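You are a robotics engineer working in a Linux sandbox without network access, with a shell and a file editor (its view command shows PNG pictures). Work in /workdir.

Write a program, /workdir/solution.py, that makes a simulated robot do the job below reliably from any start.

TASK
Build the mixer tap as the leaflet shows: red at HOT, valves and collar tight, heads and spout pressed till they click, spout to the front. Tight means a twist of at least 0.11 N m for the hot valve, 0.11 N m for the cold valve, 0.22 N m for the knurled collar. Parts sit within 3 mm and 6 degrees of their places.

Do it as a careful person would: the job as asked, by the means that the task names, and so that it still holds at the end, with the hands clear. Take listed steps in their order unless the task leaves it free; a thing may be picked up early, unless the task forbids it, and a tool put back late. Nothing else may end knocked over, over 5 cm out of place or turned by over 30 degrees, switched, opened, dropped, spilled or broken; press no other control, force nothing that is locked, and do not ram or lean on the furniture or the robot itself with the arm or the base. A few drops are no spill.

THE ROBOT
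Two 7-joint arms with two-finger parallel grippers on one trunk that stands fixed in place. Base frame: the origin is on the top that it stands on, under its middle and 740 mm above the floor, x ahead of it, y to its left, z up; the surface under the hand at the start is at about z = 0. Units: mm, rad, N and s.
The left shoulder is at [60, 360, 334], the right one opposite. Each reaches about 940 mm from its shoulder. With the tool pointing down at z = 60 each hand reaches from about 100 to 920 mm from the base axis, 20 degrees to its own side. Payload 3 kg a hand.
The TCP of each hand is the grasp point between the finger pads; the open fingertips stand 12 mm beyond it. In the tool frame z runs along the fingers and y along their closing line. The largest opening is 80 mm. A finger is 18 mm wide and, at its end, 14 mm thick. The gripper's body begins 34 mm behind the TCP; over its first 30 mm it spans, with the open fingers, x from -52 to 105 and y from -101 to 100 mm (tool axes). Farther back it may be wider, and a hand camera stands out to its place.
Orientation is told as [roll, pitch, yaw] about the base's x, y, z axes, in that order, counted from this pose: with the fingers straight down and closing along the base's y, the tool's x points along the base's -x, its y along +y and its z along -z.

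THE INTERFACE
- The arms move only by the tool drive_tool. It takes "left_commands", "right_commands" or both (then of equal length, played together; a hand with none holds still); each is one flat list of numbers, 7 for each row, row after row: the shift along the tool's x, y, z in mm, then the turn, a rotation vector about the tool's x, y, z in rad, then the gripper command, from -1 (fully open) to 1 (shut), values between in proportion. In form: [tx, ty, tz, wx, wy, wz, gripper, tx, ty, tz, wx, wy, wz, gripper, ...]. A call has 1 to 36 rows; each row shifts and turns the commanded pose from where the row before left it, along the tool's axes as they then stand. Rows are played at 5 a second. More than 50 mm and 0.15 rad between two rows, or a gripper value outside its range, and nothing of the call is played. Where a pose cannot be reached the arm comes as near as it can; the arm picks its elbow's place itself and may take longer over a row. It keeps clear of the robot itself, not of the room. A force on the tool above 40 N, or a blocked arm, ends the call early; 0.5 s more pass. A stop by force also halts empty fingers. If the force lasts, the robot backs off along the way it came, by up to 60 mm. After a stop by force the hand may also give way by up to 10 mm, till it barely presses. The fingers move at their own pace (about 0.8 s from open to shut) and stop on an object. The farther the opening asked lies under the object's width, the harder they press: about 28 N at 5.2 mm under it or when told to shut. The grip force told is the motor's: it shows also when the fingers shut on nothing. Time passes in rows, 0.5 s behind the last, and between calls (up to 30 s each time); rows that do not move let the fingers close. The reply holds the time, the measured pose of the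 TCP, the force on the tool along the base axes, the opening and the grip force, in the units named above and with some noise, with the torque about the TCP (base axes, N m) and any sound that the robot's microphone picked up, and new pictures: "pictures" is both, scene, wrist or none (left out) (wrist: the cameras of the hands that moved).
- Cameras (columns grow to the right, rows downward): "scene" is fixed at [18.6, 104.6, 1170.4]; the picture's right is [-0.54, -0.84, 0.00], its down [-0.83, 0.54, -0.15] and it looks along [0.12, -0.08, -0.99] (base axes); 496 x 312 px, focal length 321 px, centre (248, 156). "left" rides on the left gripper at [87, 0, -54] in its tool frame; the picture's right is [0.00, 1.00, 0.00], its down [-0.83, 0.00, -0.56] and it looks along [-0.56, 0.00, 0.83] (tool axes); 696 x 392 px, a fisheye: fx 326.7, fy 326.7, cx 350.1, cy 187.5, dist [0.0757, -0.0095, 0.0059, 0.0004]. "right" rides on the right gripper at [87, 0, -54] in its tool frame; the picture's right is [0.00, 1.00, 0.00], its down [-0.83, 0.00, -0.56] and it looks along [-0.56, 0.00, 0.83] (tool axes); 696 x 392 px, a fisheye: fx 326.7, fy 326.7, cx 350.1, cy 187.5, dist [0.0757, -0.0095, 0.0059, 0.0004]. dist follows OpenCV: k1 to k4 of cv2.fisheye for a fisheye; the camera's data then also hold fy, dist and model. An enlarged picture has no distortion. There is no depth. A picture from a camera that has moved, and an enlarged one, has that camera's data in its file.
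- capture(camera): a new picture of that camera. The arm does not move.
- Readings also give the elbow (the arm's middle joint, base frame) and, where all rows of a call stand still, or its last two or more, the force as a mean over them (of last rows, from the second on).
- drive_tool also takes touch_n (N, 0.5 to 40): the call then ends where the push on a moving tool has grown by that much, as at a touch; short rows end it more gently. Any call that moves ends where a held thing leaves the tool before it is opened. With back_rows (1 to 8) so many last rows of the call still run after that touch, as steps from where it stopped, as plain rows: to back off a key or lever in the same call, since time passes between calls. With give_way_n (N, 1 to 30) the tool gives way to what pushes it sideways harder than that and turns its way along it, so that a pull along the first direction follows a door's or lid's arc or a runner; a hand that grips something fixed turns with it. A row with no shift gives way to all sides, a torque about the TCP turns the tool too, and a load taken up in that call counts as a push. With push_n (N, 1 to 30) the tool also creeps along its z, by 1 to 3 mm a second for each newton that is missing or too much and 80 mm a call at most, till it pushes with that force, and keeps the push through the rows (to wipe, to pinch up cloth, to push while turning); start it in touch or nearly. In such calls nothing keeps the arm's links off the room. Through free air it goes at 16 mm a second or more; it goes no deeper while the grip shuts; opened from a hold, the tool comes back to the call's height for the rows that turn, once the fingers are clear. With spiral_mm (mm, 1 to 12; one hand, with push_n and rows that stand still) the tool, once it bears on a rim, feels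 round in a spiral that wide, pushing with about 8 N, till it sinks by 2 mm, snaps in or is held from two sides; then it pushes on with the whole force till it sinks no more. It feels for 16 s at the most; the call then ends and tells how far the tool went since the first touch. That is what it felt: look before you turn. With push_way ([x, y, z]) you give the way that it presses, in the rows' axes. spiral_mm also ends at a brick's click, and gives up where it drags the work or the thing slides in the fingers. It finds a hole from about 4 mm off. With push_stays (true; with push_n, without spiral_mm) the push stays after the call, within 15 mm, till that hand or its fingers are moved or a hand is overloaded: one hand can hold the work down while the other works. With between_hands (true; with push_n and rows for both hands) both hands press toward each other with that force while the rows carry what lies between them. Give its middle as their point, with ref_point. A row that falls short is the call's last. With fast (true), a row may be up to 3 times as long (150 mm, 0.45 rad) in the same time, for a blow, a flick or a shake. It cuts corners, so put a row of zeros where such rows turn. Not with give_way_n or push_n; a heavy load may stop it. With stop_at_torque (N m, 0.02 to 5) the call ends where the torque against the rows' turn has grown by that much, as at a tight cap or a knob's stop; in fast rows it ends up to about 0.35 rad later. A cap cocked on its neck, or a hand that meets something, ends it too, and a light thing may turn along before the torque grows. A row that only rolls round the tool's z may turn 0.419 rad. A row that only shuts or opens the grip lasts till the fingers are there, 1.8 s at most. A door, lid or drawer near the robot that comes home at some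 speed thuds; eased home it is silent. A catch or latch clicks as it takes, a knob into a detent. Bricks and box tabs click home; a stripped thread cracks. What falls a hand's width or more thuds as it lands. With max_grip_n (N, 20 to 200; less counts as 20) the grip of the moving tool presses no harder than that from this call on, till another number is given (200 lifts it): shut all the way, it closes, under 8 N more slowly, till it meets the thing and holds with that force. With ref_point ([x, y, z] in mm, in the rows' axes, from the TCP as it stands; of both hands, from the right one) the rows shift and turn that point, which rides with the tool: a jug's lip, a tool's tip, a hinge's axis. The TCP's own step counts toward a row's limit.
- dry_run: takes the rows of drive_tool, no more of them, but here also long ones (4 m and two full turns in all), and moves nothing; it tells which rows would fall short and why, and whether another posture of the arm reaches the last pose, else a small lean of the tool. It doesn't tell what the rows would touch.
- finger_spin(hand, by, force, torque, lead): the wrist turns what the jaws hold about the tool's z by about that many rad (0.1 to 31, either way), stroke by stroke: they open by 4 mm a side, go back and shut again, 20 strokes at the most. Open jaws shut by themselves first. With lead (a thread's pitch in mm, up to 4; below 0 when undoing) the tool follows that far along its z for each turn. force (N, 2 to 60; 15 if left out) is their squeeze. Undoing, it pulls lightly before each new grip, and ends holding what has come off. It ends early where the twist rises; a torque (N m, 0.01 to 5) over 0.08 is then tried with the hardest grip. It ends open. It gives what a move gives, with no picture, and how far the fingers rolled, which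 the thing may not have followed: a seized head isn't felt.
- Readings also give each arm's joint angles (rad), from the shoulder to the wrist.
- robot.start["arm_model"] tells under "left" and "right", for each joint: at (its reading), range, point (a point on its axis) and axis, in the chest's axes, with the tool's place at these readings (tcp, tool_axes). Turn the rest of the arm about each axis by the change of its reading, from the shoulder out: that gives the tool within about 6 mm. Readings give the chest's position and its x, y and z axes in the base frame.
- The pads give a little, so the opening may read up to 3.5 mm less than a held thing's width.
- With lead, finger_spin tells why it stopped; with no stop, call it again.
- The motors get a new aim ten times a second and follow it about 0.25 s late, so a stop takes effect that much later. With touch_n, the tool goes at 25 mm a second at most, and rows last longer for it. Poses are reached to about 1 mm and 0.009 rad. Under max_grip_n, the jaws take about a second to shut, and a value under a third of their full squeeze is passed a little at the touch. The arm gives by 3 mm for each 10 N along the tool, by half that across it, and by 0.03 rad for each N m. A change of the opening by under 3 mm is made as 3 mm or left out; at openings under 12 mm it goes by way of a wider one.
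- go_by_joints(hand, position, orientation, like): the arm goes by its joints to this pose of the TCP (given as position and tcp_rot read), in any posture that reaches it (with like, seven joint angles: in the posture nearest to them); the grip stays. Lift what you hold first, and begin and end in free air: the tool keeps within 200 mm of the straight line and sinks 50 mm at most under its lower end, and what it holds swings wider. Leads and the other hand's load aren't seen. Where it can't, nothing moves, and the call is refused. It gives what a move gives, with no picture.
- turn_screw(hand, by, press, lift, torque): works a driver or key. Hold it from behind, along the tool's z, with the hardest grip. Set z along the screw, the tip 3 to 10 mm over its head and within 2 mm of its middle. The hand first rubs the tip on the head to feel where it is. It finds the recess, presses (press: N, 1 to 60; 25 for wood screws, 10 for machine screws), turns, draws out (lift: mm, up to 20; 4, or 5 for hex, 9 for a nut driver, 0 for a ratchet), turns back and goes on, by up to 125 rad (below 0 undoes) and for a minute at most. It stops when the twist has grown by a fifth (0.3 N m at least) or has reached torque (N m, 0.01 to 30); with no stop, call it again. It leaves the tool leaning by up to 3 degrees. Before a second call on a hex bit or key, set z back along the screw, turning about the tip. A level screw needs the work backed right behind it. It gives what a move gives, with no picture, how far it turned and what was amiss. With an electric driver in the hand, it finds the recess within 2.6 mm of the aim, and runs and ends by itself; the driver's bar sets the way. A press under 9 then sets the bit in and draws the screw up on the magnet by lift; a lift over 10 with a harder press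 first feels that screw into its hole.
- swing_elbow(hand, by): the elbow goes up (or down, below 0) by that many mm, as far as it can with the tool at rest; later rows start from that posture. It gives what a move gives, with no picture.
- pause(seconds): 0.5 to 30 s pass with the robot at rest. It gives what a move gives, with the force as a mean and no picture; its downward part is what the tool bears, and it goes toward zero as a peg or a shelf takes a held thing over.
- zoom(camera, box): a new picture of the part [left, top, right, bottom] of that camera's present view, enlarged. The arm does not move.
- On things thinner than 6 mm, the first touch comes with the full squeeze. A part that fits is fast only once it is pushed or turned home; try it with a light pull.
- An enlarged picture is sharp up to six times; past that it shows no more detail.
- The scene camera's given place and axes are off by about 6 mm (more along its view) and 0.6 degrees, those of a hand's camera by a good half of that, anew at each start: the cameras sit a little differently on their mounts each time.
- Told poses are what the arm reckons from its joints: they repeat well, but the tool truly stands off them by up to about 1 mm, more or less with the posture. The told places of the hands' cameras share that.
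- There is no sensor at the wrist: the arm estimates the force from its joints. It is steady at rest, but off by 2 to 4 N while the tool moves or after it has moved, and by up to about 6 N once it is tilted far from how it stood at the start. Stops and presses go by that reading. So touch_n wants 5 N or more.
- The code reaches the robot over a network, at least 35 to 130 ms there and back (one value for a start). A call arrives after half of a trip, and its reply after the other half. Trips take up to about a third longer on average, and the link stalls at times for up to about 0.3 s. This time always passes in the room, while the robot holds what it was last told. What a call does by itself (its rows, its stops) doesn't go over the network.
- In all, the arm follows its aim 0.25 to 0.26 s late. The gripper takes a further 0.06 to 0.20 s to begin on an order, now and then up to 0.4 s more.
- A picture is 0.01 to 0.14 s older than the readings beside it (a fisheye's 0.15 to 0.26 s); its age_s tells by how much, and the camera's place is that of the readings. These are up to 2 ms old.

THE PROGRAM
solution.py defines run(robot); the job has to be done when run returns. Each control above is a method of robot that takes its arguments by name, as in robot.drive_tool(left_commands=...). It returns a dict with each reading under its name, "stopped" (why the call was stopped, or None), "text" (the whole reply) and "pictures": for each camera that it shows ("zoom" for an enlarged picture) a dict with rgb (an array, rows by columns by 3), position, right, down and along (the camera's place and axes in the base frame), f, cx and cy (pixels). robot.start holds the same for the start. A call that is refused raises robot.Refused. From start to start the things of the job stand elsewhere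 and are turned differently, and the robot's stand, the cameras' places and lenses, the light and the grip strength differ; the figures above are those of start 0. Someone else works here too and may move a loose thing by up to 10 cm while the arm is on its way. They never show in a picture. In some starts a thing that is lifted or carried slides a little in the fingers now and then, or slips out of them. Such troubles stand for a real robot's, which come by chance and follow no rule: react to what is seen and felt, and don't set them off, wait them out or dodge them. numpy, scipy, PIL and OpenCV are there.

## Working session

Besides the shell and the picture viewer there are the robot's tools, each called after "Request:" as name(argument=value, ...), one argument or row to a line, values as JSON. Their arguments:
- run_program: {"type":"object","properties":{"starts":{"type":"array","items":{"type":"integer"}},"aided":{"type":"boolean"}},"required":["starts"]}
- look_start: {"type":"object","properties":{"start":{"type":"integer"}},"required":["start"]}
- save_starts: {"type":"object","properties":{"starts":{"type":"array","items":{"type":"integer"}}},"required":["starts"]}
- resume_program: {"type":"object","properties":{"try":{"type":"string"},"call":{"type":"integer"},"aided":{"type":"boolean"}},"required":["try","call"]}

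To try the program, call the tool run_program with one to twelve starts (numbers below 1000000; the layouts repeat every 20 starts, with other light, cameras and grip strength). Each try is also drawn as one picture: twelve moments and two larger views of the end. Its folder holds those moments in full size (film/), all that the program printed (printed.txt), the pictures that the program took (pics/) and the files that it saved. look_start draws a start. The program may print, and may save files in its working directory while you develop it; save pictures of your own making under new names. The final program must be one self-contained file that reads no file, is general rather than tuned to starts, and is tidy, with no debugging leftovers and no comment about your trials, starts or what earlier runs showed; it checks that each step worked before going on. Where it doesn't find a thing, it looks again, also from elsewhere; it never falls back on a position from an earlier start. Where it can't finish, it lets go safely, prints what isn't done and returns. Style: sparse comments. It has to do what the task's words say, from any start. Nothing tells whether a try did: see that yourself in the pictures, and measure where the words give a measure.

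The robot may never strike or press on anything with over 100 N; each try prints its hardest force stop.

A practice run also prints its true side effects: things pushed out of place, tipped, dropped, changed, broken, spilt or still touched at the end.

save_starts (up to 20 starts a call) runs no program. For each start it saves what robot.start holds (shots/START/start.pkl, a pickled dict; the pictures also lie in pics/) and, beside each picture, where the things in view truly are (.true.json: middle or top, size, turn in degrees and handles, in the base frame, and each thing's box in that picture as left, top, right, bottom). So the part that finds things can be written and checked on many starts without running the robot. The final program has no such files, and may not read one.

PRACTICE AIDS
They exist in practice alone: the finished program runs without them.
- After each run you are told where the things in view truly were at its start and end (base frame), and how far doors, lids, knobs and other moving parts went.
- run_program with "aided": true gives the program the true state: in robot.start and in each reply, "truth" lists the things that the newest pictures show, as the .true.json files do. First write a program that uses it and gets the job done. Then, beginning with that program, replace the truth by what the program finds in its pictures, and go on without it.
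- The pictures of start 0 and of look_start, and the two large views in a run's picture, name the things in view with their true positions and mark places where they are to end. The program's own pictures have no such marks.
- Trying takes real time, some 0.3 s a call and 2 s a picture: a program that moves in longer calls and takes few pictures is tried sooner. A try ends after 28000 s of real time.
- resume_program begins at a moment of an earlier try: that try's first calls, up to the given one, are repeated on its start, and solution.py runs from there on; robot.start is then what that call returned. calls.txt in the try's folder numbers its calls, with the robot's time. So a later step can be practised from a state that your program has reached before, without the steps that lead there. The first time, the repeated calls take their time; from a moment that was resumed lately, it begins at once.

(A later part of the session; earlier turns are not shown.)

```bash
cd /workdir; cat src/d_arm*.py
```

```text
# ---------------------------------------------------------------- moving

class Setback(Exception):
    """A step did not work; it may be tried again."""


class Missing(Setback):
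    """A part has to be looked for again."""

    def __init__(self, part, reason):
        super().__init__(f'the {part.name} {reason}')
        self.part = part


class Lost(Exception):
    """A part is nowhere to be seen."""


def required(result, complaint):
    if result is None:
        raise Setback(complaint)
    return result


class Arm:
    """One arm with its gripper and camera. Both arms share the newest readings."""

    def __init__(self, robot, side, readings):
        self.robot, self.side, self.readings = robot, side, readings
        self.lens = robot.start['pictures'][side]
        self.mount, self.mount_axes = MOUNT, MOUNT_AXES
        self.asked_opening = self.opening
        self.load, self.way_out, self.clicked = None, None, False

    def read(self, name):
        return np.array(self.readings[f'{self.side}_{name}'], float)

    p = property(lambda self: self.read('position'))
    R = property(lambda self: Rotation.from_euler('xyz', self.read('tcp_rot')).as_matrix() @ TOOL_DOWN)
    q = property(lambda self: self.read('joint angles'))
    opening = property(lambda self: float(self.read('grip_width')))
    twist = property(lambda self: self.read('torque')[2])

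    def tool(self):
        balls = hand_balls(max(self.opening, self.asked_opening))
        return balls if self.load is None else np.vstack([balls, self.load.balls()])

    def call(self, control, **arguments):
        reply = getattr(self.robot, control)(**arguments)
        self.readings.update(reply)
        self.clicked |= any(line.startswith('heard') and ('snap' in line or 'click' in line) for line in reply['text'].split('\n'))
        if self.load is not None and self.opening < max(self.load.width - 5, 3):
            self.check_load()
        return reply

    def check_load(self):
        """The fingers have closed further: the part is gone, or hangs by a thinner section."""
        load, self.load = self.load, None
        self.rest(1.)
        if self.opening < 3:
            load.part.foot = self.p + self.R @ load.foot
            raise Missing(load.part, 'slipped out of the fingers')
        self.load, load.width = load, self.opening

    def commands(self, rows):
        grip = np.clip(1 - self.asked_opening / 40, -1, 1)
        return {self.side + '_commands': [float(v) for row in rows for v in (*row, grip)]}

    def drive(self, rows, **options):
        return self.call('drive_tool', **self.commands(rows), **options)

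    def rows_to(self, p, R, step):
        twist = Rotation.from_matrix(self.R.T @ R).as_rotvec()
        shift = p - self.p
        n = int(np.clip(np.ceil(max(np.linalg.norm(shift) / step, np.linalg.norm(twist) / 0.12)), 1, 34))
        return [[*(shift / n @ self.R @ rotation(twist * i / n)), *(twist / n)] for i in range(n)]

    def line(self, p, R, step=20., rest=0, **options):
        return self.drive(self.rows_to(p, R, step) + [[0] * 6] * rest, **options)

    def reach(self, p, R, step=20., **options):
        """A straight move that has to arrive."""
        reply = self.line(p, R, step, **options)
        if reply['stopped']:
            self.rest(1.)
        if reply['stopped'] or np.linalg.norm(self.p - p) > 5:
            raise Setback(f'the {self.side} hand was held up')

    def withdraw(self):
        if self.way_out is not None:
            self.line(self.way_out, self.R, step=8)
            self.way_out = None

    def settle(self, p, R):
        for _ in range(4):
            if np.linalg.norm((self.p - p) * [1, 1, 0.3]) < 0.5 and Rotation.from_matrix(self.R.T @ R).magnitude() < 0.01:
                break
            self.drive(0.55 * np.array(self.rows_to(p, R, 20.)))

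    def in_reach(self, p, R, step):
        return 'fall short' not in self.robot.dry_run(**self.commands(self.rows_to(p, R, step)))['text']

    def jump(self, q):
        _, _, p, R = forward(self.side, q)
        try:
            reply = self.call('go_by_joints', hand=self.side, position=p.tolist(), like=q.tolist(),
                              orientation=Rotation.from_matrix(R @ TOOL_DOWN).as_euler('xyz').tolist())
        except self.robot.Refused:
            if abs(q - self.q).max() > 0.45 or not self.in_reach(p, R, step=10):
                raise
            reply = self.line(p, R, step=10, touch_n=15)
        if reply['stopped']:
            self.rest(1.)
            raise Setback(f'the {self.side} arm was stopped on its way')

    def roll(self, angle, **options):
        n = int(abs(angle) / 0.11) + 1
        return self.drive([[0, 0, 0, 0, 0, angle / n]] * n, **options)

    def angle_to(self, R):
        return Rotation.from_matrix(self.R.T @ R).as_rotvec()[2]

    def rest(self, seconds=0.5):
        return self.call('pause', seconds=seconds)

    def set_opening(self, width):
        self.asked_opening = width
        return self.drive([[0] * 6] * 2)

    def camera(self, picture):
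        return View(picture, self.p + self.R @ self.mount, self.R @ self.mount_axes)

    def picture(self):
        self.rest()
        return self.camera(self.robot.capture(camera=self.side)['pictures'][self.side])

    def enlarged(self, box):
        return self.robot.zoom(camera=self.side, box=[int(v) for v in box])['pictures']['zoom']

    def close_up(self, point, half):
        """An enlarged picture of at least `half` mm around a point."""
        self.rest()
        whole = self.camera(self.lens)
        px = int(np.clip(half * whole.scale(point), 58, whole.size[1] // 2))
        middle = np.clip(whole.project(point), px, whole.size - px).astype(int)
        return self.camera(self.enlarged([*(middle - px), *(middle + px)]))

    def view_of(self, part, foot, axes):
        if part.height > 100:
            return self.picture()
        return self.close_up(foot + axes[:, 2] * part.height / 2, 40)

    def push_down(self, force, **options):
        return self.drive([[0] * 6] * 10, push_n=force, push_way=(-UP @ self.R).tolist(), **options)

    def calibrate(self):
        self.set_opening(80)
        lens = View(self.lens, MOUNT, MOUNT_AXES)
        columns = lens.project([[5, -50, -4], [5, 50, -4]])[:, 0].astype(int)
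        pictures = [self.enlarged([u - 66, lens.size[1] - 132, u + 66, lens.size[1]]) for u in columns]
        mount, axes, share = fit_mount(pictures, self.opening)
        if share > 0.7:
            self.mount, self.mount_axes = mount, axes
        return share > 0.7
```

```bash
cd /workdir; sed -n 738,830p runs/065_start131/log.txt | grep -v "^[0-9]* set_opening<stroke<tighten drive r.*w 53" | cut -c1-215 | sed 's/<stroke<tighten drive r//; s/{.right_commands.: 10, .stop_at_torque.: 0.52}/STROKE/'
```

```text
750 set_opening  1221.5 [275.3, 0.1, 120.6] [0.001, 0.002, 2.456] F [-0.5, -0.9, 1.0] Tz 0.02 w 42.5 q [ 1.07  0.06 -0.04  2.67  0.    0.42 -1.43]
751 roll STROKE 1224.9 [275.2, -0.0, 120.3] [0.002, 0.0, 1.408] F [1.2, 1.0, -1.3] Tz -0.07 w 42.5 q [ 1.09  0.06 -0.06  2.67  0.01  0.42 -0.39]
753 roll  1229.4 [275.5, -0.4, 120.7] [-0.005, -0.002, 2.459] F [-1.9, 0.4, 2.0] Tz 0.07 w 53.3 q [ 1.01  0.05  0.02  2.67  0.    0.41 -1.43]
754 set_opening  1231.3 [275.9, -0.5, 120.7] [0.0, 0.0, 2.459] F [-1.6, 0.1, 2.0] Tz 0.08 w 41.0 q [ 1.01  0.06  0.02  2.67  0.    0.42 -1.43]
755 roll STROKE 1234.6 [275.3, -0.9, 120.3] [0.0, 0.0, 1.409] F [-0.4, 0.8, 1.5] Tz 0.07 w 41.0 q [ 1.04  0.05 -0.01  2.67  0.    0.42 -0.38]
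757 roll  1239.1 [275.7, -0.5, 120.5] [0.002, 0.0, 2.456] F [0.2, -0.3, 2.9] Tz 0.09 w 53.0 q [ 0.96  0.06  0.07  2.67 -0.01  0.42 -1.42]
758 set_opening  1240.8 [275.7, -0.4, 120.5] [0.002, 0.0, 2.456] F [0.3, -0.3, 2.9] Tz 0.1 w 42.7 q [ 0.96  0.06  0.07  2.67 -0.01  0.42 -1.42]
759 roll STROKE 1244.1 [275.3, -0.5, 120.2] [0.002, 0.0, 1.405] F [0.6, 1.1, -0.1] Tz -0.12 w 42.7 q [ 0.99  0.06  0.04  2.67 -0.    0.42 -0.37]
760 set_opening  1246.1 [275.4, -0.4, 121.0] [0.002, 0.0, 1.406] F [-0.9, -1.0, 1.1] Tz -0.08 w 52.8 q [ 0.99  0.05  0.04  2.67 -0.    0.42 -0.38]
761 roll  1248.8 [275.4, -0.2, 120.8] [0.003, 0.0, 2.459] F [1.3, -1.2, 1.5] Tz -0.04 w 52.8 q [ 0.92  0.06  0.12  2.66 -0.01  0.42 -1.42]
762 set_opening  1250.1 [275.5, -0.0, 120.8] [-0.003, -0.002, 2.459] F [1.6, -1.2, 1.6] Tz -0.08 w 42.5 q [ 0.91  0.05  0.12  2.67 -0.01  0.41 -1.42]
763 roll STROKE 1253.5 [275.5, -0.0, 120.5] [-0.004, -0.004, 1.412] F [0.3, -0.6, 1.6] Tz 0.05 w 42.5 q [ 0.94  0.06  0.09  2.67 -0.02  0.41 -0.36]
764 set_opening  1255.6 [275.4, -0.6, 120.9] [-0.004, -0.002, 1.412] F [0.3, -0.8, 1.2] Tz 0.04 w 52.6 q [ 0.94  0.05  0.09  2.67 -0.02  0.41 -0.37]
765 roll  1258.2 [275.6, -0.6, 120.7] [-0.003, -0.002, 2.459] F [-1.7, 0.4, 0.5] Tz -0.02 w 52.6 q [ 0.87  0.05  0.16  2.67 -0.02  0.41 -1.42]
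766 set_opening  1259.5 [275.8, -0.3, 120.8] [-0.003, -0.002, 2.457] F [-1.9, 0.2, 0.5] Tz -0.03 w 41.0 q [ 0.87  0.06  0.16  2.67 -0.02  0.41 -1.42]
767 roll STROKE 1262.1 [275.4, -0.4, 120.5] [-0.002, -0.003, 1.407] F [0.1, 0.1, 0.3] Tz 0.07 w 41.0 q [ 0.9   0.06  0.13  2.67 -0.02  0.41 -0.36]
769 roll  1265.9 [275.7, -0.5, 120.9] [-0.002, -0.002, 2.461] F [-0.1, -1.7, 2.4] Tz 0.11 w 53.0 q [ 0.83  0.05  0.19  2.67 -0.02  0.42 -1.41]
770 set_opening  1267.3 [275.9, -0.3, 121.0] [-0.002, -0.002, 2.459] F [-0.1, -1.4, 2.0] Tz 0.11 w 42.7 q [ 0.83  0.06  0.19  2.67 -0.02  0.42 -1.41]
771 roll STROKE 1269.8 [275.4, -0.5, 120.6] [0.0, -0.002, 1.407] F [-2.0, -1.6, 2.5] Tz 0.08 w 42.7 q [ 0.87  0.06  0.16  2.67 -0.02  0.42 -0.36]
772 set_opening  1271.0 [275.5, -0.5, 120.6] [0.0, -0.002, 1.408] F [-1.8, -1.6, 2.6] Tz 0.05 w 52.6 q [ 0.87  0.06  0.16  2.67 -0.02  0.42 -0.36]
773 roll  1273.6 [275.9, -0.6, 120.4] [0.0, 0.0, 2.464] F [-0.7, 0.5, 2.9] Tz 0.01 w 52.6 q [ 0.8   0.06  0.23  2.67 -0.03  0.42 -1.41]
774 set_opening  1275.5 [276.0, -0.6, 121.7] [0.0, 0.0, 2.462] F [-1.6, 0.3, 2.8] Tz 0.02 w 42.5 q [ 0.8   0.05  0.23  2.67 -0.03  0.42 -1.41]
775 roll STROKE 1278.0 [275.3, -0.7, 121.1] [0.0, -0.002, 1.414] F [0.7, 0.2, -0.3] Tz -0.04 w 42.5 q [ 0.83  0.05  0.2   2.67 -0.02  0.42 -0.37]
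776 set_opening  1279.2 [275.3, -0.7, 121.1] [0.0, -0.002, 1.414] F [1.3, 0.0, -0.3] Tz -0.02 w 52.6 q [ 0.83  0.05  0.2   2.67 -0.02  0.42 -0.37]
777 roll  1281.8 [275.9, -0.1, 121.3] [0.002, 0.0, 2.457] F [-1.8, 0.5, 2.0] Tz -0.03 w 52.6 q [ 0.76  0.06  0.26  2.66 -0.04  0.42 -1.4 ]
778 set_opening  1283.5 [275.8, -0.3, 120.8] [0.002, 0.0, 2.457] F [-1.6, 0.0, 1.5] Tz -0.02 w 41.0 q [ 0.76  0.06  0.26  2.66 -0.04  0.42 -1.4 ]
779 roll STROKE 1286.8 [275.1, -0.5, 120.5] [0.002, 0.0, 1.412] F [-0.1, -0.2, 1.5] Tz -0.15 w 41.0 q [ 0.8   0.06  0.23  2.67 -0.03  0.42 -0.36]
781 roll  1291.3 [275.3, -0.3, 121.6] [-0.002, -0.002, 2.463] F [0.4, -1.5, 1.9] Tz -0.01 w 53.0 q [ 0.73  0.05  0.29  2.67 -0.04  0.42 -1.41]
782 set_opening  1293.2 [275.4, -0.2, 121.1] [-0.002, -0.002, 2.463] F [0.0, -1.4, 1.9] Tz -0.01 w 42.5 q [ 0.73  0.06  0.29  2.67 -0.04  0.42 -1.4 ]
783 roll STROKE 1295.8 [275.3, -0.3, 120.8] [0.0, -0.002, 1.414] F [0.3, -1.3, 1.6] Tz 0.04 w 42.5 q [ 0.77  0.06  0.26  2.67 -0.04  0.42 -0.36]
784 set_opening  1297.0 [275.3, -0.3, 120.8] [0.0, -0.002, 1.414] F [0.6, -1.5, 1.6] Tz 0.07 w 52.6 q [ 0.77  0.06  0.26  2.67 -0.04  0.42 -0.36]
785 roll  1299.5 [275.3, -0.4, 121.8] [0.0, -0.002, 2.457] F [0.8, 0.6, 1.1] Tz 0.09 w 52.6 q [ 0.7   0.06  0.32  2.67 -0.04  0.42 -1.4 ]
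786 set_opening  1301.2 [275.6, -0.3, 120.9] [0.0, -0.002, 2.456] F [-0.1, 0.1, 0.6] Tz 0.11 w 42.5 q [ 0.7   0.06  0.32  2.67 -0.04  0.42 -1.4 ]
787 roll STROKE 1303.8 [275.2, -0.4, 120.5] [0.002, -0.002, 1.408] F [2.2, -0.5, 1.4] Tz 0.07 w 42.5 q [ 0.74  0.06  0.28  2.67 -0.04  0.42 -0.35]
788 set_opening  1305.0 [275.2, -0.4, 120.5] [0.002, -0.002, 1.408] F [2.3, -0.4, 1.3] Tz 0.07 w 52.6 q [ 0.74  0.06  0.28  2.67 -0.04  0.42 -0.35]
789 roll  1307.6 [275.5, -0.5, 120.8] [0.002, -0.002, 2.457] F [1.0, 1.2, 3.0] Tz 0.07 w 52.6 q [ 0.68  0.06  0.34  2.67 -0.04  0.42 -1.4 ]
790 set_opening  1308.9 [275.6, -0.3, 120.9] [0.002, -0.002, 2.456] F [0.8, 1.2, 3.1] Tz 0.1 w 41.0 q [ 0.68  0.06  0.34  2.66 -0.04  0.42 -1.39]
791 roll STROKE 1311.5 [275.2, -0.4, 120.5] [0.002, -0.001, 1.412] F [-0.4, 0.9, 2.1] Tz 0.01 w 41.0 q [ 0.72  0.06  0.3   2.67 -0.04  0.42 -0.36]
793 roll  1315.3 [275.5, -0.5, 120.8] [0.0, 0.0, 2.456] F [0.8, -0.3, 2.3] Tz -0.06 w 53.0 q [ 0.66  0.06  0.37  2.67 -0.05  0.42 -1.39]
794 set_opening  1317.1 [275.7, -0.4, 120.8] [0.0, 0.0, 2.454] F [0.8, -0.2, 2.3] Tz 0.0 w 42.7 q [ 0.66  0.06  0.36  2.67 -0.05  0.42 -1.39]
795 roll STROKE 1319.7 [275.2, -0.6, 120.5] [0.0, -0.002, 1.403] F [0.2, 0.8, 2.3] Tz 0.0 w 42.7 q [ 0.7   0.06  0.32  2.67 -0.04  0.42 -0.34]
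796 set_opening  1320.9 [275.2, -0.6, 120.4] [0.002, 0.0, 1.403] F [0.6, 0.7, 2.3] Tz 0.04 w 52.6 q [ 0.7   0.06  0.32  2.67 -0.04  0.42 -0.34]
797 roll  1323.5 [275.4, -0.6, 120.6] [0.002, 0.0, 2.461] F [0.2, 0.5, 3.7] Tz -0.02 w 52.6 q [ 0.64  0.06  0.39  2.67 -0.05  0.42 -1.39]
798 set_opening  1325.2 [275.5, -0.3, 120.7] [0.002, 0.0, 2.459] F [0.4, 0.5, 3.9] Tz 0.0 w 42.5 q [ 0.64  0.06  0.39  2.67 -0.05  0.42 -1.39]
799 roll STROKE 1327.7 [275.2, -0.4, 120.4] [0.002, 0.0, 1.407] F [-0.2, -0.7, 2.1] Tz -0.11 w 42.5 q [ 0.68  0.06  0.34  2.67 -0.04  0.42 -0.35]
800 set_opening  1328.9 [275.0, -0.3, 120.6] [0.002, 0.0, 1.407] F [-0.2, -0.7, 2.2] Tz -0.1 w 52.6 q [ 0.68  0.06  0.34  2.67 -0.04  0.42 -0.35]
801 roll  1331.5 [275.2, -0.3, 120.7] [0.003, 0.0, 2.466] F [-0.3, -0.9, 2.0] Tz 0.01 w 52.6 q [ 0.62  0.06  0.4   2.66 -0.06  0.42 -1.39]
802 set_opening  1333.2 [275.4, -0.2, 121.0] [-0.003, -0.002, 2.465] F [-0.4, -1.4, 2.4] Tz -0.01 w 41.0 q [ 0.62  0.06  0.4   2.67 -0.05  0.41 -1.4 ]
803 roll STROKE 1336.5 [275.0, -0.4, 120.6] [-0.003, -0.002, 1.413] F [-1.8, 1.0, 0.9] Tz 0.02 w 41.0 q [ 0.67  0.06  0.36  2.67 -0.06  0.41 -0.34]
805 roll  1341.0 [275.1, -0.1, 120.6] [-0.003, -0.002, 2.457] F [1.5, 0.8, 0.5] Tz 0.03 w 53.0 q [ 0.6   0.06  0.42  2.67 -0.06  0.41 -1.38]
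806 set_opening  1342.7 [275.3, 0.1, 121.8] [-0.003, -0.002, 2.457] F [0.7, -0.8, 3.7] Tz -0.01 w 42.2 q [ 0.6   0.06  0.42  2.67 -0.06  0.42 -1.39]
807 roll STROKE 1345.3 [275.4, -1.0, 127.7] [-0.009, -0.01, 1.508] F [0.4, -0.3, 3.7] Tz 0.09 w 38.9 q [ 0.65  0.03  0.38  2.68 -0.04  0.42 -0.45] stopp
808 roll  1346.1 [275.3, -0.7, 127.9] [-0.011, -0.008, 1.419] F [-0.1, 0.5, 1.9] Tz 0.38 w 39.6 q [ 0.65  0.03  0.38  2.68 -0.04  0.42 -0.35]
809 roll  1346.9 [275.3, -0.6, 127.9] [-0.009, -0.007, 1.316] F [0.8, -1.1, 0.1] Tz 0.22 w 39.8 q [ 0.65  0.03  0.38  2.68 -0.04  0.43 -0.25]
810 roll  1347.7 [275.3, -0.6, 127.9] [-0.007, -0.012, 1.209] F [0.2, 1.3, 1.5] Tz 0.16 w 39.6 q [ 0.65  0.03  0.37  2.68 -0.04  0.42 -0.15]
811 set_opening  1349.2 [275.2, -0.6, 127.8] [-0.016, -0.012, 1.209] F [-0.3, 2.3, 0.6] Tz 0.0 w 52.6 q [ 0.65  0.03  0.37  2.68 -0.06  0.42 -0.13]
   # twists [0.38 0.22 0.16] False
812 roll  1352.2 [275.6, -1.1, 127.2] [-0.016, 0.012, 2.458] F [1.4, -1.2, 0.9] Tz 0.1 w 52.6 q [ 0.61  0.04  0.42  2.68 -0.07  0.42 -1.37]
813 set_opening  1353.9 [275.8, -0.7, 127.6] [-0.014, 0.005, 2.454] F [1.6, 0.3, -0.3] Tz 0.04 w 39.6 q [ 0.6   0.03  0.42  2.68 -0.05  0.42 -1.38]
814 roll STROKE 1357.0 [275.0, -0.4, 127.8] [-0.016, -0.014, 1.415] F [-1.2, 1.3, 0.3] Tz 0.34 w 39.6 q [ 0.63  0.03  0.39  2.68 -0.05  0.41 -0.34]
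815 set_opening  1358.2 [275.3, -0.4, 126.8] [-0.014, -0.014, 1.405] F [-1.5, 1.7, 0.6] Tz 0.01 w 52.6 q [ 0.63  0.04  0.39  2.68 -0.06  0.41 -0.33]
816 roll  1360.8 [275.2, -0.5, 127.5] [-0.015, 0.009, 2.464] F [0.5, 0.7, 0.9] Tz 0.03 w 52.6 q [ 0.59  0.04  0.44  2.68 -0.06  0.42 -1.38]
817 set_opening  1362.6 [275.5, -0.2, 127.8] [-0.014, 0.009, 2.454] F [1.1, 1.6, 1.7] Tz -0.03 w 39.6 q [ 0.59  0.04  0.44  2.68 -0.06  0.42 -1.37]
818 roll STROKE 1365.7 [275.2, -0.9, 127.9] [-0.012, -0.009, 1.515] F [-1.4, -0.6, 2.2] Tz -0.02 w 38.9 q [ 0.61  0.03  0.41  2.68 -0.05  0.42 -0.44] st
819 roll  1366.5 [275.2, -0.6, 127.9] [-0.012, -0.007, 1.426] F [0.3, -0.7, 3.7] Tz 0.39 w 39.4 q [ 0.62  0.03  0.41  2.68 -0.05  0.42 -0.35]
820 roll  1367.2 [275.2, -0.5, 127.9] [-0.011, -0.007, 1.326] F [1.0, -0.7, 3.4] Tz 0.35 w 39.8 q [ 0.62  0.03  0.41  2.68 -0.05  0.43 -0.26]
821 roll  1368.0 [275.1, -0.6, 127.9] [-0.009, -0.016, 1.222] F [0.4, -1.4, 3.5] Tz 0.18 w 39.6 q [ 0.62  0.03  0.4   2.68 -0.04  0.42 -0.16]
822 roll  1368.8 [275.1, -0.5, 127.9] [-0.007, -0.014, 1.115] F [0.5, 0.0, 0.2] Tz 0.01 w 39.4 q [ 0.62  0.03  0.4   2.68 -0.04  0.42 -0.05]
   # twists [ 0.34  0.3   0.13 -0.04] False
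824 roll  1373.2 [275.3, -0.8, 127.6] [-0.014, 0.004, 2.454] F [-1.3, 0.3, 2.4] Tz 0.11 w 53.3 q [ 0.58  0.03  0.45  2.68 -0.05  0.42 -1.39]
825 set_opening  1375.0 [275.5, -0.4, 128.0] [-0.016, 0.002, 2.452] F [-1.1, 2.7, 4.9] Tz 0.08 w 39.6 q [ 0.57  0.03  0.45  2.68 -0.05  0.42 -1.39]
826 roll STROKE 1376.9 [275.5, -0.7, 128.1] [-0.016, 0.003, 2.147] F [0.8, -0.9, 3.0] Tz 0.18 w 38.6 q [ 0.58  0.03  0.44  2.68 -0.06  0.42 -1.07] stopp
827 roll  1377.7 [275.4, -0.4, 128.1] [-0.016, 0.005, 2.063] F [-0.3, -0.4, 2.8] Tz 0.55 w 39.4 q [ 0.59  0.03  0.44  2.67 -0.06  0.43 -0.98]
828 roll  1378.5 [275.3, -0.4, 128.2] [-0.017, 0.002, 1.96] F [0.1, 0.1, 1.9] Tz 0.45 w 39.6 q [ 0.59  0.03  0.44  2.68 -0.06  0.42 -0.88]
829 roll  1379.3 [275.2, -0.2, 128.2] [-0.016, 0.002, 1.855] F [0.8, 1.4, 1.4] Tz 0.31 w 39.8 q [ 0.59  0.03  0.44  2.67 -0.06  0.43 -0.78]
830 set_opening  1380.4 [275.2, -0.2, 128.1] [-0.016, 0.002, 1.847] F [0.9, 1.5, 0.8] Tz 0.08 w 52.8 q [ 0.59  0.03  0.44  2.67 -0.06  0.43 -0.77]
   # twists [0.47 0.37 0.23] True
831 roll<tighten drive r  1381.2 [275.2, -0.2, 128.1] [-0.016, 0.002, 1.838] F [0.8, 1.4, 1.1] Tz 0.09 w 52.8 q [ 0.59  0.03  0.44  2.67 -0.06  0.43 -0.76]
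832 line<withdraw<tighten drive r  1383.4 [276.0, -0.5, 186.6] [-0.016, 0.002, 1.838] F [0.2, 0.1, 0.1] Tz -0.03 w 52.8 q [ 0.61 -0.14  0.43  2.66  0.09  0.61 -0.87]
833 set_opening<feel_height<confirm_home drive r  1384.8 [276.0, -0.5, 186.4] [-0.017, -0.003, 1.838] F [-0.3, 0.4, 0.5] Tz -0.02 w 0.0 q [ 0.61 -0.15  0.43  2.66  0.09  0.6  -0.87]
834 line<reach<descend drive r  1385.5 [275.5, -0.1, 186.2] [-0.005, 0.0, 1.829] F [0.9, 0.2, 1.2] Tz 0.0 w 0.0 q [ 0.61 -0.14  0.43  2.65  0.1   0.62 -0.87]
835 in_reach<descend<feel_height dry_r r  every row is in reach
836 line<descend<feel_height drive r {'right_commands': 1, 'touch_n': 10} 1386.4 [275.6, -0.0, 186.2] [0.007, 0.003, 1.829] F [-0.6, 0.1, 0.9] Tz 0.02 w 0.0 q [ 0.61 -0.14  0.43  2.64  0.1   0.63 -0.87]
837 line<feel_height<confirm_home drive r {'right_commands': 30, 'touch_n': 7} 1392.9 [275.7, -0.2, 131.6] [0.004, -0.003, 1.838] F [0.2, 1.2, 3.0] Tz 0.02 w 0.0 q [ 0.6   0.03  0.43  2.67 -0.01  0.45 -0.8 ] stopped
838 line<withdraw<feel_height drive r  1394.9 [275.7, -0.4, 184.4] [0.002, -0.005, 1.838] F [-0.2, 0.7, 1.8] Tz -0.01 w 0.0 q [ 0.61 -0.14  0.43  2.65  0.11  0.61 -0.89]
   # felt collar 99.6
```

```bash
cd /workdir; sed -n 1,200p src/f_parts*.py | grep -n -A32 "^class Collar"; grep -n -B2 -A22 "^class Part" src/f_parts*.py | head -70; ls runs/065_start131/film; cat runs/065_start131/printed.txt | tail -20 | cut -c1-200
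```

```text
116-
117-
118:class Part(Shape):
119-    """A part of the tap. Its foot meets the tap at the height `entry`, is let go at `rest` and ends at `home`."""
120-    sections = pieces = ()
121-    width = grip_height = entry = rest = home = twist = target = on_side = None
122-    clicks = False
123-    lift, leeway = 18, 7
124-    play, guesses = np.array([2, 0.5, 2, 0.15, 0.01, 0.01]), 5000
125-
126-    def __init__(self, name, seat, colour=None):
127-        self.name, self.seat, self.colour = name, seat, colour
128-        self.foot, self.axes, self.ground = None, np.eye(3), 0.
129-        self.height = self.sections[-1][1]
130-
131-    kind = property(lambda self: (type(self), self.colour))
132-    middle = property(lambda self: self.foot + self.axes[:, 2] * self.height / 2)
133-    bearing = property(lambda self: np.arctan2(self.axes[1, 2], self.axes[0, 2]))
134-    stands = property(lambda self: self.axes[2, 2] > 0.8)
135-    lies = property(lambda self: abs(self.axes[2, 2]) <= 0.8)
136-    toppled = property(lambda self: self.on_side is not None and not self.stands)
137-
138-    def solids(self):
139-        return [Solid(self.foot + self.axes[:, 2] * (low + high) / 2, [radius + 0.5, (high - low) / 2], self.axes, barrel=True)
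140-                for low, high, radius, _ in self.sections]
00_0s.png
01_44s.png
02_98s.png
03_139s.png
04_226s.png
05_347s.png
06_532s.png
07_695s.png
08_862s.png
09_1017s.png
10_1253s.png
11_1467s.png
The cold valve is tight at 0.46 N m.
The hot valve is tight at 0.41 N m.
Trying again: the cold shroud slipped out of the fingers.
The collar is tight at 0.47 N m.
```

```bash
cd /workdir; grep -n -A16 "^class Collar" src/*.py | cut -d- -f3- | cut -c1-200; grep -n -A14 "^class Bush" src/*.py | cut -c1-220; grep -n -A22 "^class Valve" src/*.py | cut -c1-220;  grep -n -E "^FINGERTIP|^HOVER|^ROUND" src/*.py; sed -n 700,738p runs/065_start131/log.txt | cut -c1-200
```

```text
src/f_parts.py:355:class Collar(Part):
    sections = ((0, 20, 21.5, PLAIN),)
    pieces = ((BODY, (0, 21.3), (18, 21.3), (20, 19.1)), (FACE, (0, 21.3)), (BODY, (0, 17)), (FACE, (20, 19.1)), (BODY, (20, 12)))
    on_side = np.pi / 2
    rings = ((20.3, 12., DARK, ROUND), (20.3, 19.1, LIGHT, ROUND))
    close_rings = ((19, 11.1, DARK, ROUND), (20.1, 12.3, FAINT, ROUND), (20.3, 19.1, LIGHT, ROUND))
    width, grip_height = 43, 19
    entry, rest, home, twist = 115, 105.3, 99.1, 0.22
    target = Shape((115, 11.05, DARK, ROUND), (115, 15.65, LIGHT, ROUND))

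    def marks(self, eye):
        return round_marks(eye, self.close_rings if np.linalg.norm(eye) < 250 else self.rings)


class Spout(Part):
    """Its own x axis points to the outlet."""
    sections = ((0, 39, 10, PLAIN), (39, 48, 14, PLAIN), (48, 154, 11, PLAIN))
src/f_parts.py:345:class Bush(Part):
src/f_parts.py-346-    sections = ((0, 22, 12.7, PLAIN), (22, 25, 15.65, PLAIN))
src/f_parts.py-347-    pieces = ((BODY, (0, 12.7), (22, 12.7)), (FACE, (22, 15.65), (25, 15.65)), (FACE, (0, 11.05)), (BODY, (25, 11.05)))
src/f_parts.py-348-    on_side = 1.45
src/f_parts.py-349-    rings = ((25, 11.05, DARK, ROUND), (25, 15.65, LIGHT, ROUND), (0.6, 12.7, FAINT, NEAR))
src/f_parts.py-350-    width, grip_height, leeway = 31, 29, 3
src/f_parts.py-351-    entry, rest, home = 112, 97, 90
src/f_parts.py-352-    target = Shape((112, 14, DARK, ROUND), (112, 15, LIGHT, FAR))
src/f_parts.py-353-
src/f_parts.py-354-
src/f_parts.py-355-class Collar(Part):
src/f_parts.py-356-    sections = ((0, 20, 21.5, PLAIN),)
src/f_parts.py-357-    pieces = ((BODY, (0, 21.3), (18, 21.3), (20, 19.1)), (FACE, (0, 21.3)), (BODY, (0, 17)), (FACE, (20, 19.1)), (BODY, (20, 12)))
src/f_parts.py-358-    on_side = np.pi / 2
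src/f_parts.py-359-    rings = ((20.3, 12., DARK, ROUND), (20.3, 19.1, LIGHT, ROUND))
src/f_parts.py:288:class Valve(ColouredPart):
src/f_parts.py-289-    sections = ((0, 10.8, 8.8, COLOURED), (10.8, 18.5, 8.8, BRASS), (18.5, 29.8, 11.5, BRASS), (29.8, 35.5, 9.2, COLOURED),
src/f_parts.py-290-                (35.5, 58, 4, BRASS))
src/f_parts.py-291-    width, grip_height, leeway = 24, 32, 4
src/f_parts.py-292-    entry, rest, home, twist = 102, 90, 84, 0.11
src/f_parts.py-293-    target = Shape((100.6, 9.8, DARK, ROUND))
src/f_parts.py-294-
src/f_parts.py-295-    def marks(self, eye):
src/f_parts.py-296-        rings = [(0.2, 8.8, LIGHT, NEAR if eye[2] > 0 else FAR), (10.8, 8.9, LIGHT, NEAR)]
src/f_parts.py-297-        rings += [(z, radius, LIGHT, FAR if eye[2] > z else NEAR) for z, radius in ((35.6, 9.2), (57.2, 3.9))]
src/f_parts.py-298-        rings += [(29.8, 9.2, LIGHT, NEAR)] if eye[2] > 30 else []
src/f_parts.py-299-        return round_marks(eye, rings, [(1, 8, 8.9), (30, 34, 9.2), (44, 57, 4)])
src/f_parts.py-300-
src/f_parts.py-301-    def image(self, view):
src/f_parts.py-302-        return np.dstack([view.tint(self.colour), view.tint('brass')])
src/f_parts.py-303-
src/f_parts.py-304-    def shown(self, axes):
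src/f_parts.py-305-        return self.sections[2:] if axes[2, 2] > 0.8 else self.sections
src/f_parts.py-306-
src/f_parts.py-307-    def grips(self):
src/f_parts.py-308-        if self.stands:
src/f_parts.py-309-            return super().grips()
src/f_parts.py-310-        return [grips_at(self.foot + 26.5 * self.axes[:, 2], self.bearing, tilt, 38, 0.75 - tilt, ground=self.ground) for tilt in (0.75, 0.6)]
src/f_parts.py:6:HOVER = 65.
src/f_parts.py:7:FINGERTIP = 12.
src/f_parts.py:11:ROUND = np.arange(48) * np.pi / 24
714 line<reach<descend drive l  1154.1 [276.5, -1.0, 181.7] [0.004, -0.005, -0.656] F [-1.3, -1.3, -0.2] Tz 0.26 w 42.7 q [ 0.82 -0.12  0.22  2.65  0.04  0.6   0.35]
715 in_reach<descend<lower dry_r l  every row is in reach
716 line<descend<lower drive l {'left_commands': 9, 'touch_n': 10} 1156.5 [275.4, -0.9, 140.7] [-0.007, 0.0, -0.656] F [-1.1, -0.2, 0.3] Tz 0.27 w 42.7 q [ 0.81 -0.    0.22  2.66  0.01  0.48  0.36]
717 line<lower<insert drive l {'left_commands': 10, 'touch_n': 6} 1159.3 [275.6, -0.6, 123.8] [0.002, 0.003, -0.656] F [-0.3, 0.9, 0.1] Tz 0.25 w 42.5 q [ 0.81  0.05  0.22  2.66 -0.03  0.44  0.4 ] sto
   # short [-0.21  0.29 -0.5 ]
718 set_opening<let_go<insert drive l  1160.5 [275.0, -1.6, 124.0] [0.002, 0.003, -0.656] F [-0.2, 1.4, 0.7] Tz 0.26 w 58.6 q [ 0.81  0.05  0.22  2.66 -0.03  0.44  0.4 ]
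719 line<withdraw<let_go drive l  1162.7 [275.1, -1.0, 181.8] [0.002, 0.003, -0.656] F [-0.5, -0.8, -1.1] Tz 0.18 w 58.6 q [ 0.81 -0.12  0.23  2.65  0.04  0.61  0.35]
720 set_opening<stand_over<tighten drive r  1164.7 [391.7, -360.5, 739.7] [-0.105, -0.098, 0.806] F [-1.3, 0.9, -0.2] Tz 0.02 w 53.3 q [ 0.02 -0.45 -0.01  1.45 -0.01  2.   -0.8 ]
721 jump<travel<take_up go_by l  1167.2 [479.3, 112.9, 465.0] [0.026, -0.061, -0.74] F [-0.7, 0.5, 0.8] Tz 0.22 w 58.6 q [ 0.4  -0.28  0.12  2.05  0.02  1.31 -0.22]
722 jump<travel<take_up go_by l  1169.7 [392.4, 359.8, 738.4] [0.101, -0.098, -0.801] F [-0.6, -0.6, 1.0] Tz 0.17 w 58.6 q [ 0.02 -0.45 -0.01  1.45 -0.    2.   -0.79]
723 jump<travel<take_up go_by r  1171.2 [449.8, -279.4, 666.5] [-0.077, -0.078, 1.016] F [0.2, -0.4, 1.0] Tz 0.18 w 53.3 q [ 0.27 -0.4  -0.05  1.63 -0.02  1.8  -0.79]
724 jump<travel<take_up go_by r  1173.8 [275.2, -0.0, 184.9] [-0.002, 0.001, 1.831] F [0.0, -1.8, 4.8] Tz 0.05 w 53.3 q [ 1.36 -0.13 -0.34  2.65 -0.08  0.62 -0.74]
725 set_opening<feel_height<tighten drive r  1175.4 [275.6, -0.0, 185.0] [-0.002, 0.001, 1.831] F [0.0, -0.8, 4.4] Tz 0.09 w 0.0 q [ 1.36 -0.13 -0.34  2.65 -0.08  0.62 -0.74]
726 line<reach<descend drive r  1176.2 [275.6, -0.1, 185.0] [-0.002, 0.001, 1.831] F [0.1, -0.8, 4.5] Tz 0.09 w 0.0 q [ 1.36 -0.13 -0.34  2.65 -0.08  0.62 -0.74]
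727 in_reach<descend<feel_height dry_r r  every row is in reach
728 line<descend<feel_height drive r {'right_commands': 1, 'touch_n': 10} 1177.0 [275.6, -0.0, 184.9] [0.003, -0.002, 1.836] F [0.1, -0.1, 4.1] Tz 0.1 w 0.0 q [ 1.36 -0.13 -0.34  2.65 -0.07  0.62 -0.7
729 line<feel_height<tighten drive r {'right_commands': 29, 'touch_n': 7} 1182.9 [275.3, -0.2, 137.6] [0.003, -0.002, 1.836] F [-1.0, 0.5, 1.5] Tz 0.11 w 0.0 q [ 1.36  0.   -0.33  2.67  0.01  0.47 -0.
730 line<withdraw<feel_height drive r  1184.6 [276.1, -0.8, 184.8] [0.003, -0.002, 1.836] F [-0.2, 0.7, 0.5] Tz 0.03 w 0.0 q [ 1.34 -0.13 -0.32  2.65 -0.07  0.62 -0.76]
   # felt collar 105.6
731 set_opening<tighten drive r  1186.2 [276.0, -0.8, 184.6] [0.004, -0.002, 1.829] F [-0.3, 0.6, 0.8] Tz 0.06 w 52.6 q [ 1.34 -0.13 -0.32  2.65 -0.07  0.62 -0.75]
732 line<reach<descend drive r  1187.0 [274.8, -0.5, 186.8] [-0.005, 0.002, 1.836] F [-0.1, 0.8, 1.5] Tz 0.0 w 52.6 q [ 1.34 -0.14 -0.31  2.65 -0.08  0.62 -0.74]
733 in_reach<descend<tighten dry_r r  every row is in reach
734 line<descend<tighten drive r {'right_commands': 14, 'touch_n': 10} 1190.4 [275.4, 0.4, 120.5] [0.003, -0.002, 1.829] F [-1.2, -0.4, 2.7] Tz -0.03 w 52.6 q [ 1.34  0.06 -0.3   2.66  0.05  0.42 -0.8
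735 settle<descend<tighten drive r  1191.2 [275.8, 0.7, 121.9] [0.002, -0.002, 1.838] F [-1.5, 0.1, 1.2] Tz -0.05 w 52.6 q [ 1.33  0.06 -0.3   2.66  0.05  0.42 -0.84]
736 settle<descend<tighten drive r  1192.1 [275.5, -0.3, 120.7] [-0.002, 0.002, 1.833] F [-0.9, 0.7, 0.7] Tz 0.01 w 52.6 q [ 1.34  0.06 -0.3   2.67  0.03  0.42 -0.82]
737 roll<stroke<tighten drive r  1193.8 [275.5, -0.3, 120.5] [-0.001, 0.004, 2.458] F [-2.0, -0.1, 2.0] Tz 0.06 w 52.6 q [ 1.28  0.06 -0.24  2.67  0.03  0.42 -1.44]
738 set_opening<stroke<tighten drive r  1195.7 [275.3, -0.1, 121.7] [-0.002, 0.002, 2.456] F [-2.4, 0.2, 3.8] Tz 0.07 w 42.5 q [ 1.28  0.05 -0.24  2.67  0.02  0.42 -1.44]
739 roll<stroke<tighten drive r {'right_commands': 10, 'stop_at_torque': 0.52} 1198.3 [275.0, -0.2, 121.3] [-0.002, 0.002, 1.407] F [-1.5, 1.3, 1.8] Tz 0.01 w 42.5 q [ 1.29  0.06 -0.26  2.67  0.03  0.
740 set_opening<stroke<tighten drive r  1199.5 [275.0, -0.2, 121.3] [-0.002, 0.002, 1.407] F [-1.7, 1.5, 1.7] Tz 0.0 w 53.3 q [ 1.29  0.06 -0.25  2.67  0.03  0.42 -0.39]
741 roll<stroke<tighten drive r  1202.1 [275.2, -0.3, 120.8] [0.0, 0.004, 2.463] F [-1.2, -0.1, 1.6] Tz 0.1 w 53.3 q [ 1.2   0.06 -0.17  2.67  0.02  0.42 -1.44]
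742 set_opening<stroke<tighten drive r  1203.9 [275.4, -0.1, 120.9] [0.0, 0.003, 2.452] F [-0.6, 0.1, 1.7] Tz 0.11 w 41.0 q [ 1.2   0.06 -0.17  2.67  0.02  0.42 -1.43]
743 roll<stroke<tighten drive r {'right_commands': 10, 'stop_at_torque': 0.52} 1206.5 [275.1, -0.2, 120.5] [0.0, 0.001, 1.412] F [0.2, 0.7, 0.8] Tz -0.03 w 41.0 q [ 1.22  0.06 -0.18  2.67  0.02  0.42 
744 set_opening<stroke<tighten drive r  1207.7 [275.1, -0.2, 120.4] [0.0, 0.001, 1.412] F [0.1, 0.8, 0.6] Tz -0.03 w 53.0 q [ 1.22  0.06 -0.18  2.67  0.02  0.42 -0.4 ]
745 roll<stroke<tighten drive r  1210.3 [275.5, -0.2, 120.7] [0.0, 0.0, 2.459] F [-1.8, 2.0, 0.7] Tz -0.1 w 53.0 q [ 1.13  0.06 -0.1   2.67  0.01  0.42 -1.44]
746 set_opening<stroke<tighten drive r  1212.0 [275.6, -0.2, 120.7] [0.0, 0.0, 2.457] F [-1.7, 2.2, 0.7] Tz -0.09 w 42.7 q [ 1.13  0.06 -0.1   2.67  0.01  0.42 -1.44]
747 roll<stroke<tighten drive r {'right_commands': 10, 'stop_at_torque': 0.52} 1215.3 [275.1, -0.4, 120.4] [0.0, 0.0, 1.409] F [-1.4, 0.1, 1.5] Tz -0.01 w 42.7 q [ 1.15  0.06 -0.12  2.67  0.02  0.42 -
748 set_opening<stroke<tighten drive r  1217.2 [275.2, -0.4, 120.7] [0.0, 0.0, 1.409] F [-0.6, -0.5, 0.8] Tz 0.04 w 52.8 q [ 1.15  0.05 -0.12  2.67  0.02  0.42 -0.39]
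749 roll<stroke<tighten drive r  1219.8 [275.1, -0.1, 120.5] [0.001, 0.002, 2.456] F [-0.3, -0.6, 1.4] Tz 0.03 w 52.8 q [ 1.07  0.06 -0.04  2.67  0.    0.42 -1.43]
750 set_opening<stroke<tighten drive r  1221.5 [275.3, 0.1, 120.6] [0.001, 0.002, 2.456] F [-0.5, -0.9, 1.0] Tz 0.02 w 42.5 q [ 1.07  0.06 -0.04  2.67  0.    0.42 -1.43]
```

```bash
cd /workdir; grep -h -o -E "passed its limit at [0-9]+ N" runs/0[3-6]*/log.txt | sort | uniq -c | sort -k6 -n | tail -30; grep -l -E "passed its limit" runs/0[3-6]*/log.txt | wc -l; ls runs/0[3-6]*/log.txt | wc -l; grep -E "passed its limit" runs/0[3-6]*/log.txt | awk '{print $1, $2}' | sed 's/runs.//; s/.log.txt//' | tail -40
```

```text
      2 passed its limit at 40 N
      3 passed its limit at 41 N
      3 passed its limit at 42 N
      4 passed its limit at 43 N
      4 passed its limit at 44 N
      2 passed its limit at 46 N
      2 passed its limit at 47 N
      2 passed its limit at 60 N
      1 passed its limit at 123 N
11
165
030_start10:193 line<_test
030_start17:101 line<_test
030_start17:174 line<_test
030_start17:209 line<_test
036_start16:770 settle<face_front
036_start16:794 settle<face_front
036_start16:820 settle<face_front
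036_start16:832 settle<face_front
036_start16:844 settle<face_front
036_start16:858 settle<face_front
036_start16:870 settle<face_front
036_start6:734 settle<face_front
036_start6:774 settle<face_front
036_start6:802 settle<face_front
036_start6:830 settle<face_front
040_start15:443 jump<travel<take_up
057_start96:1967 roll<stroke<tighten
058_start69:337 set_opening<stroke<tighten
058_start84:638 set_opening<stroke<tighten
060_start118:911 line<insert
060_start118:1061 jump<travel<take_up
061_start118:247 line<insert<_resumed_build
065_start131:807 roll<stroke<tighten
```

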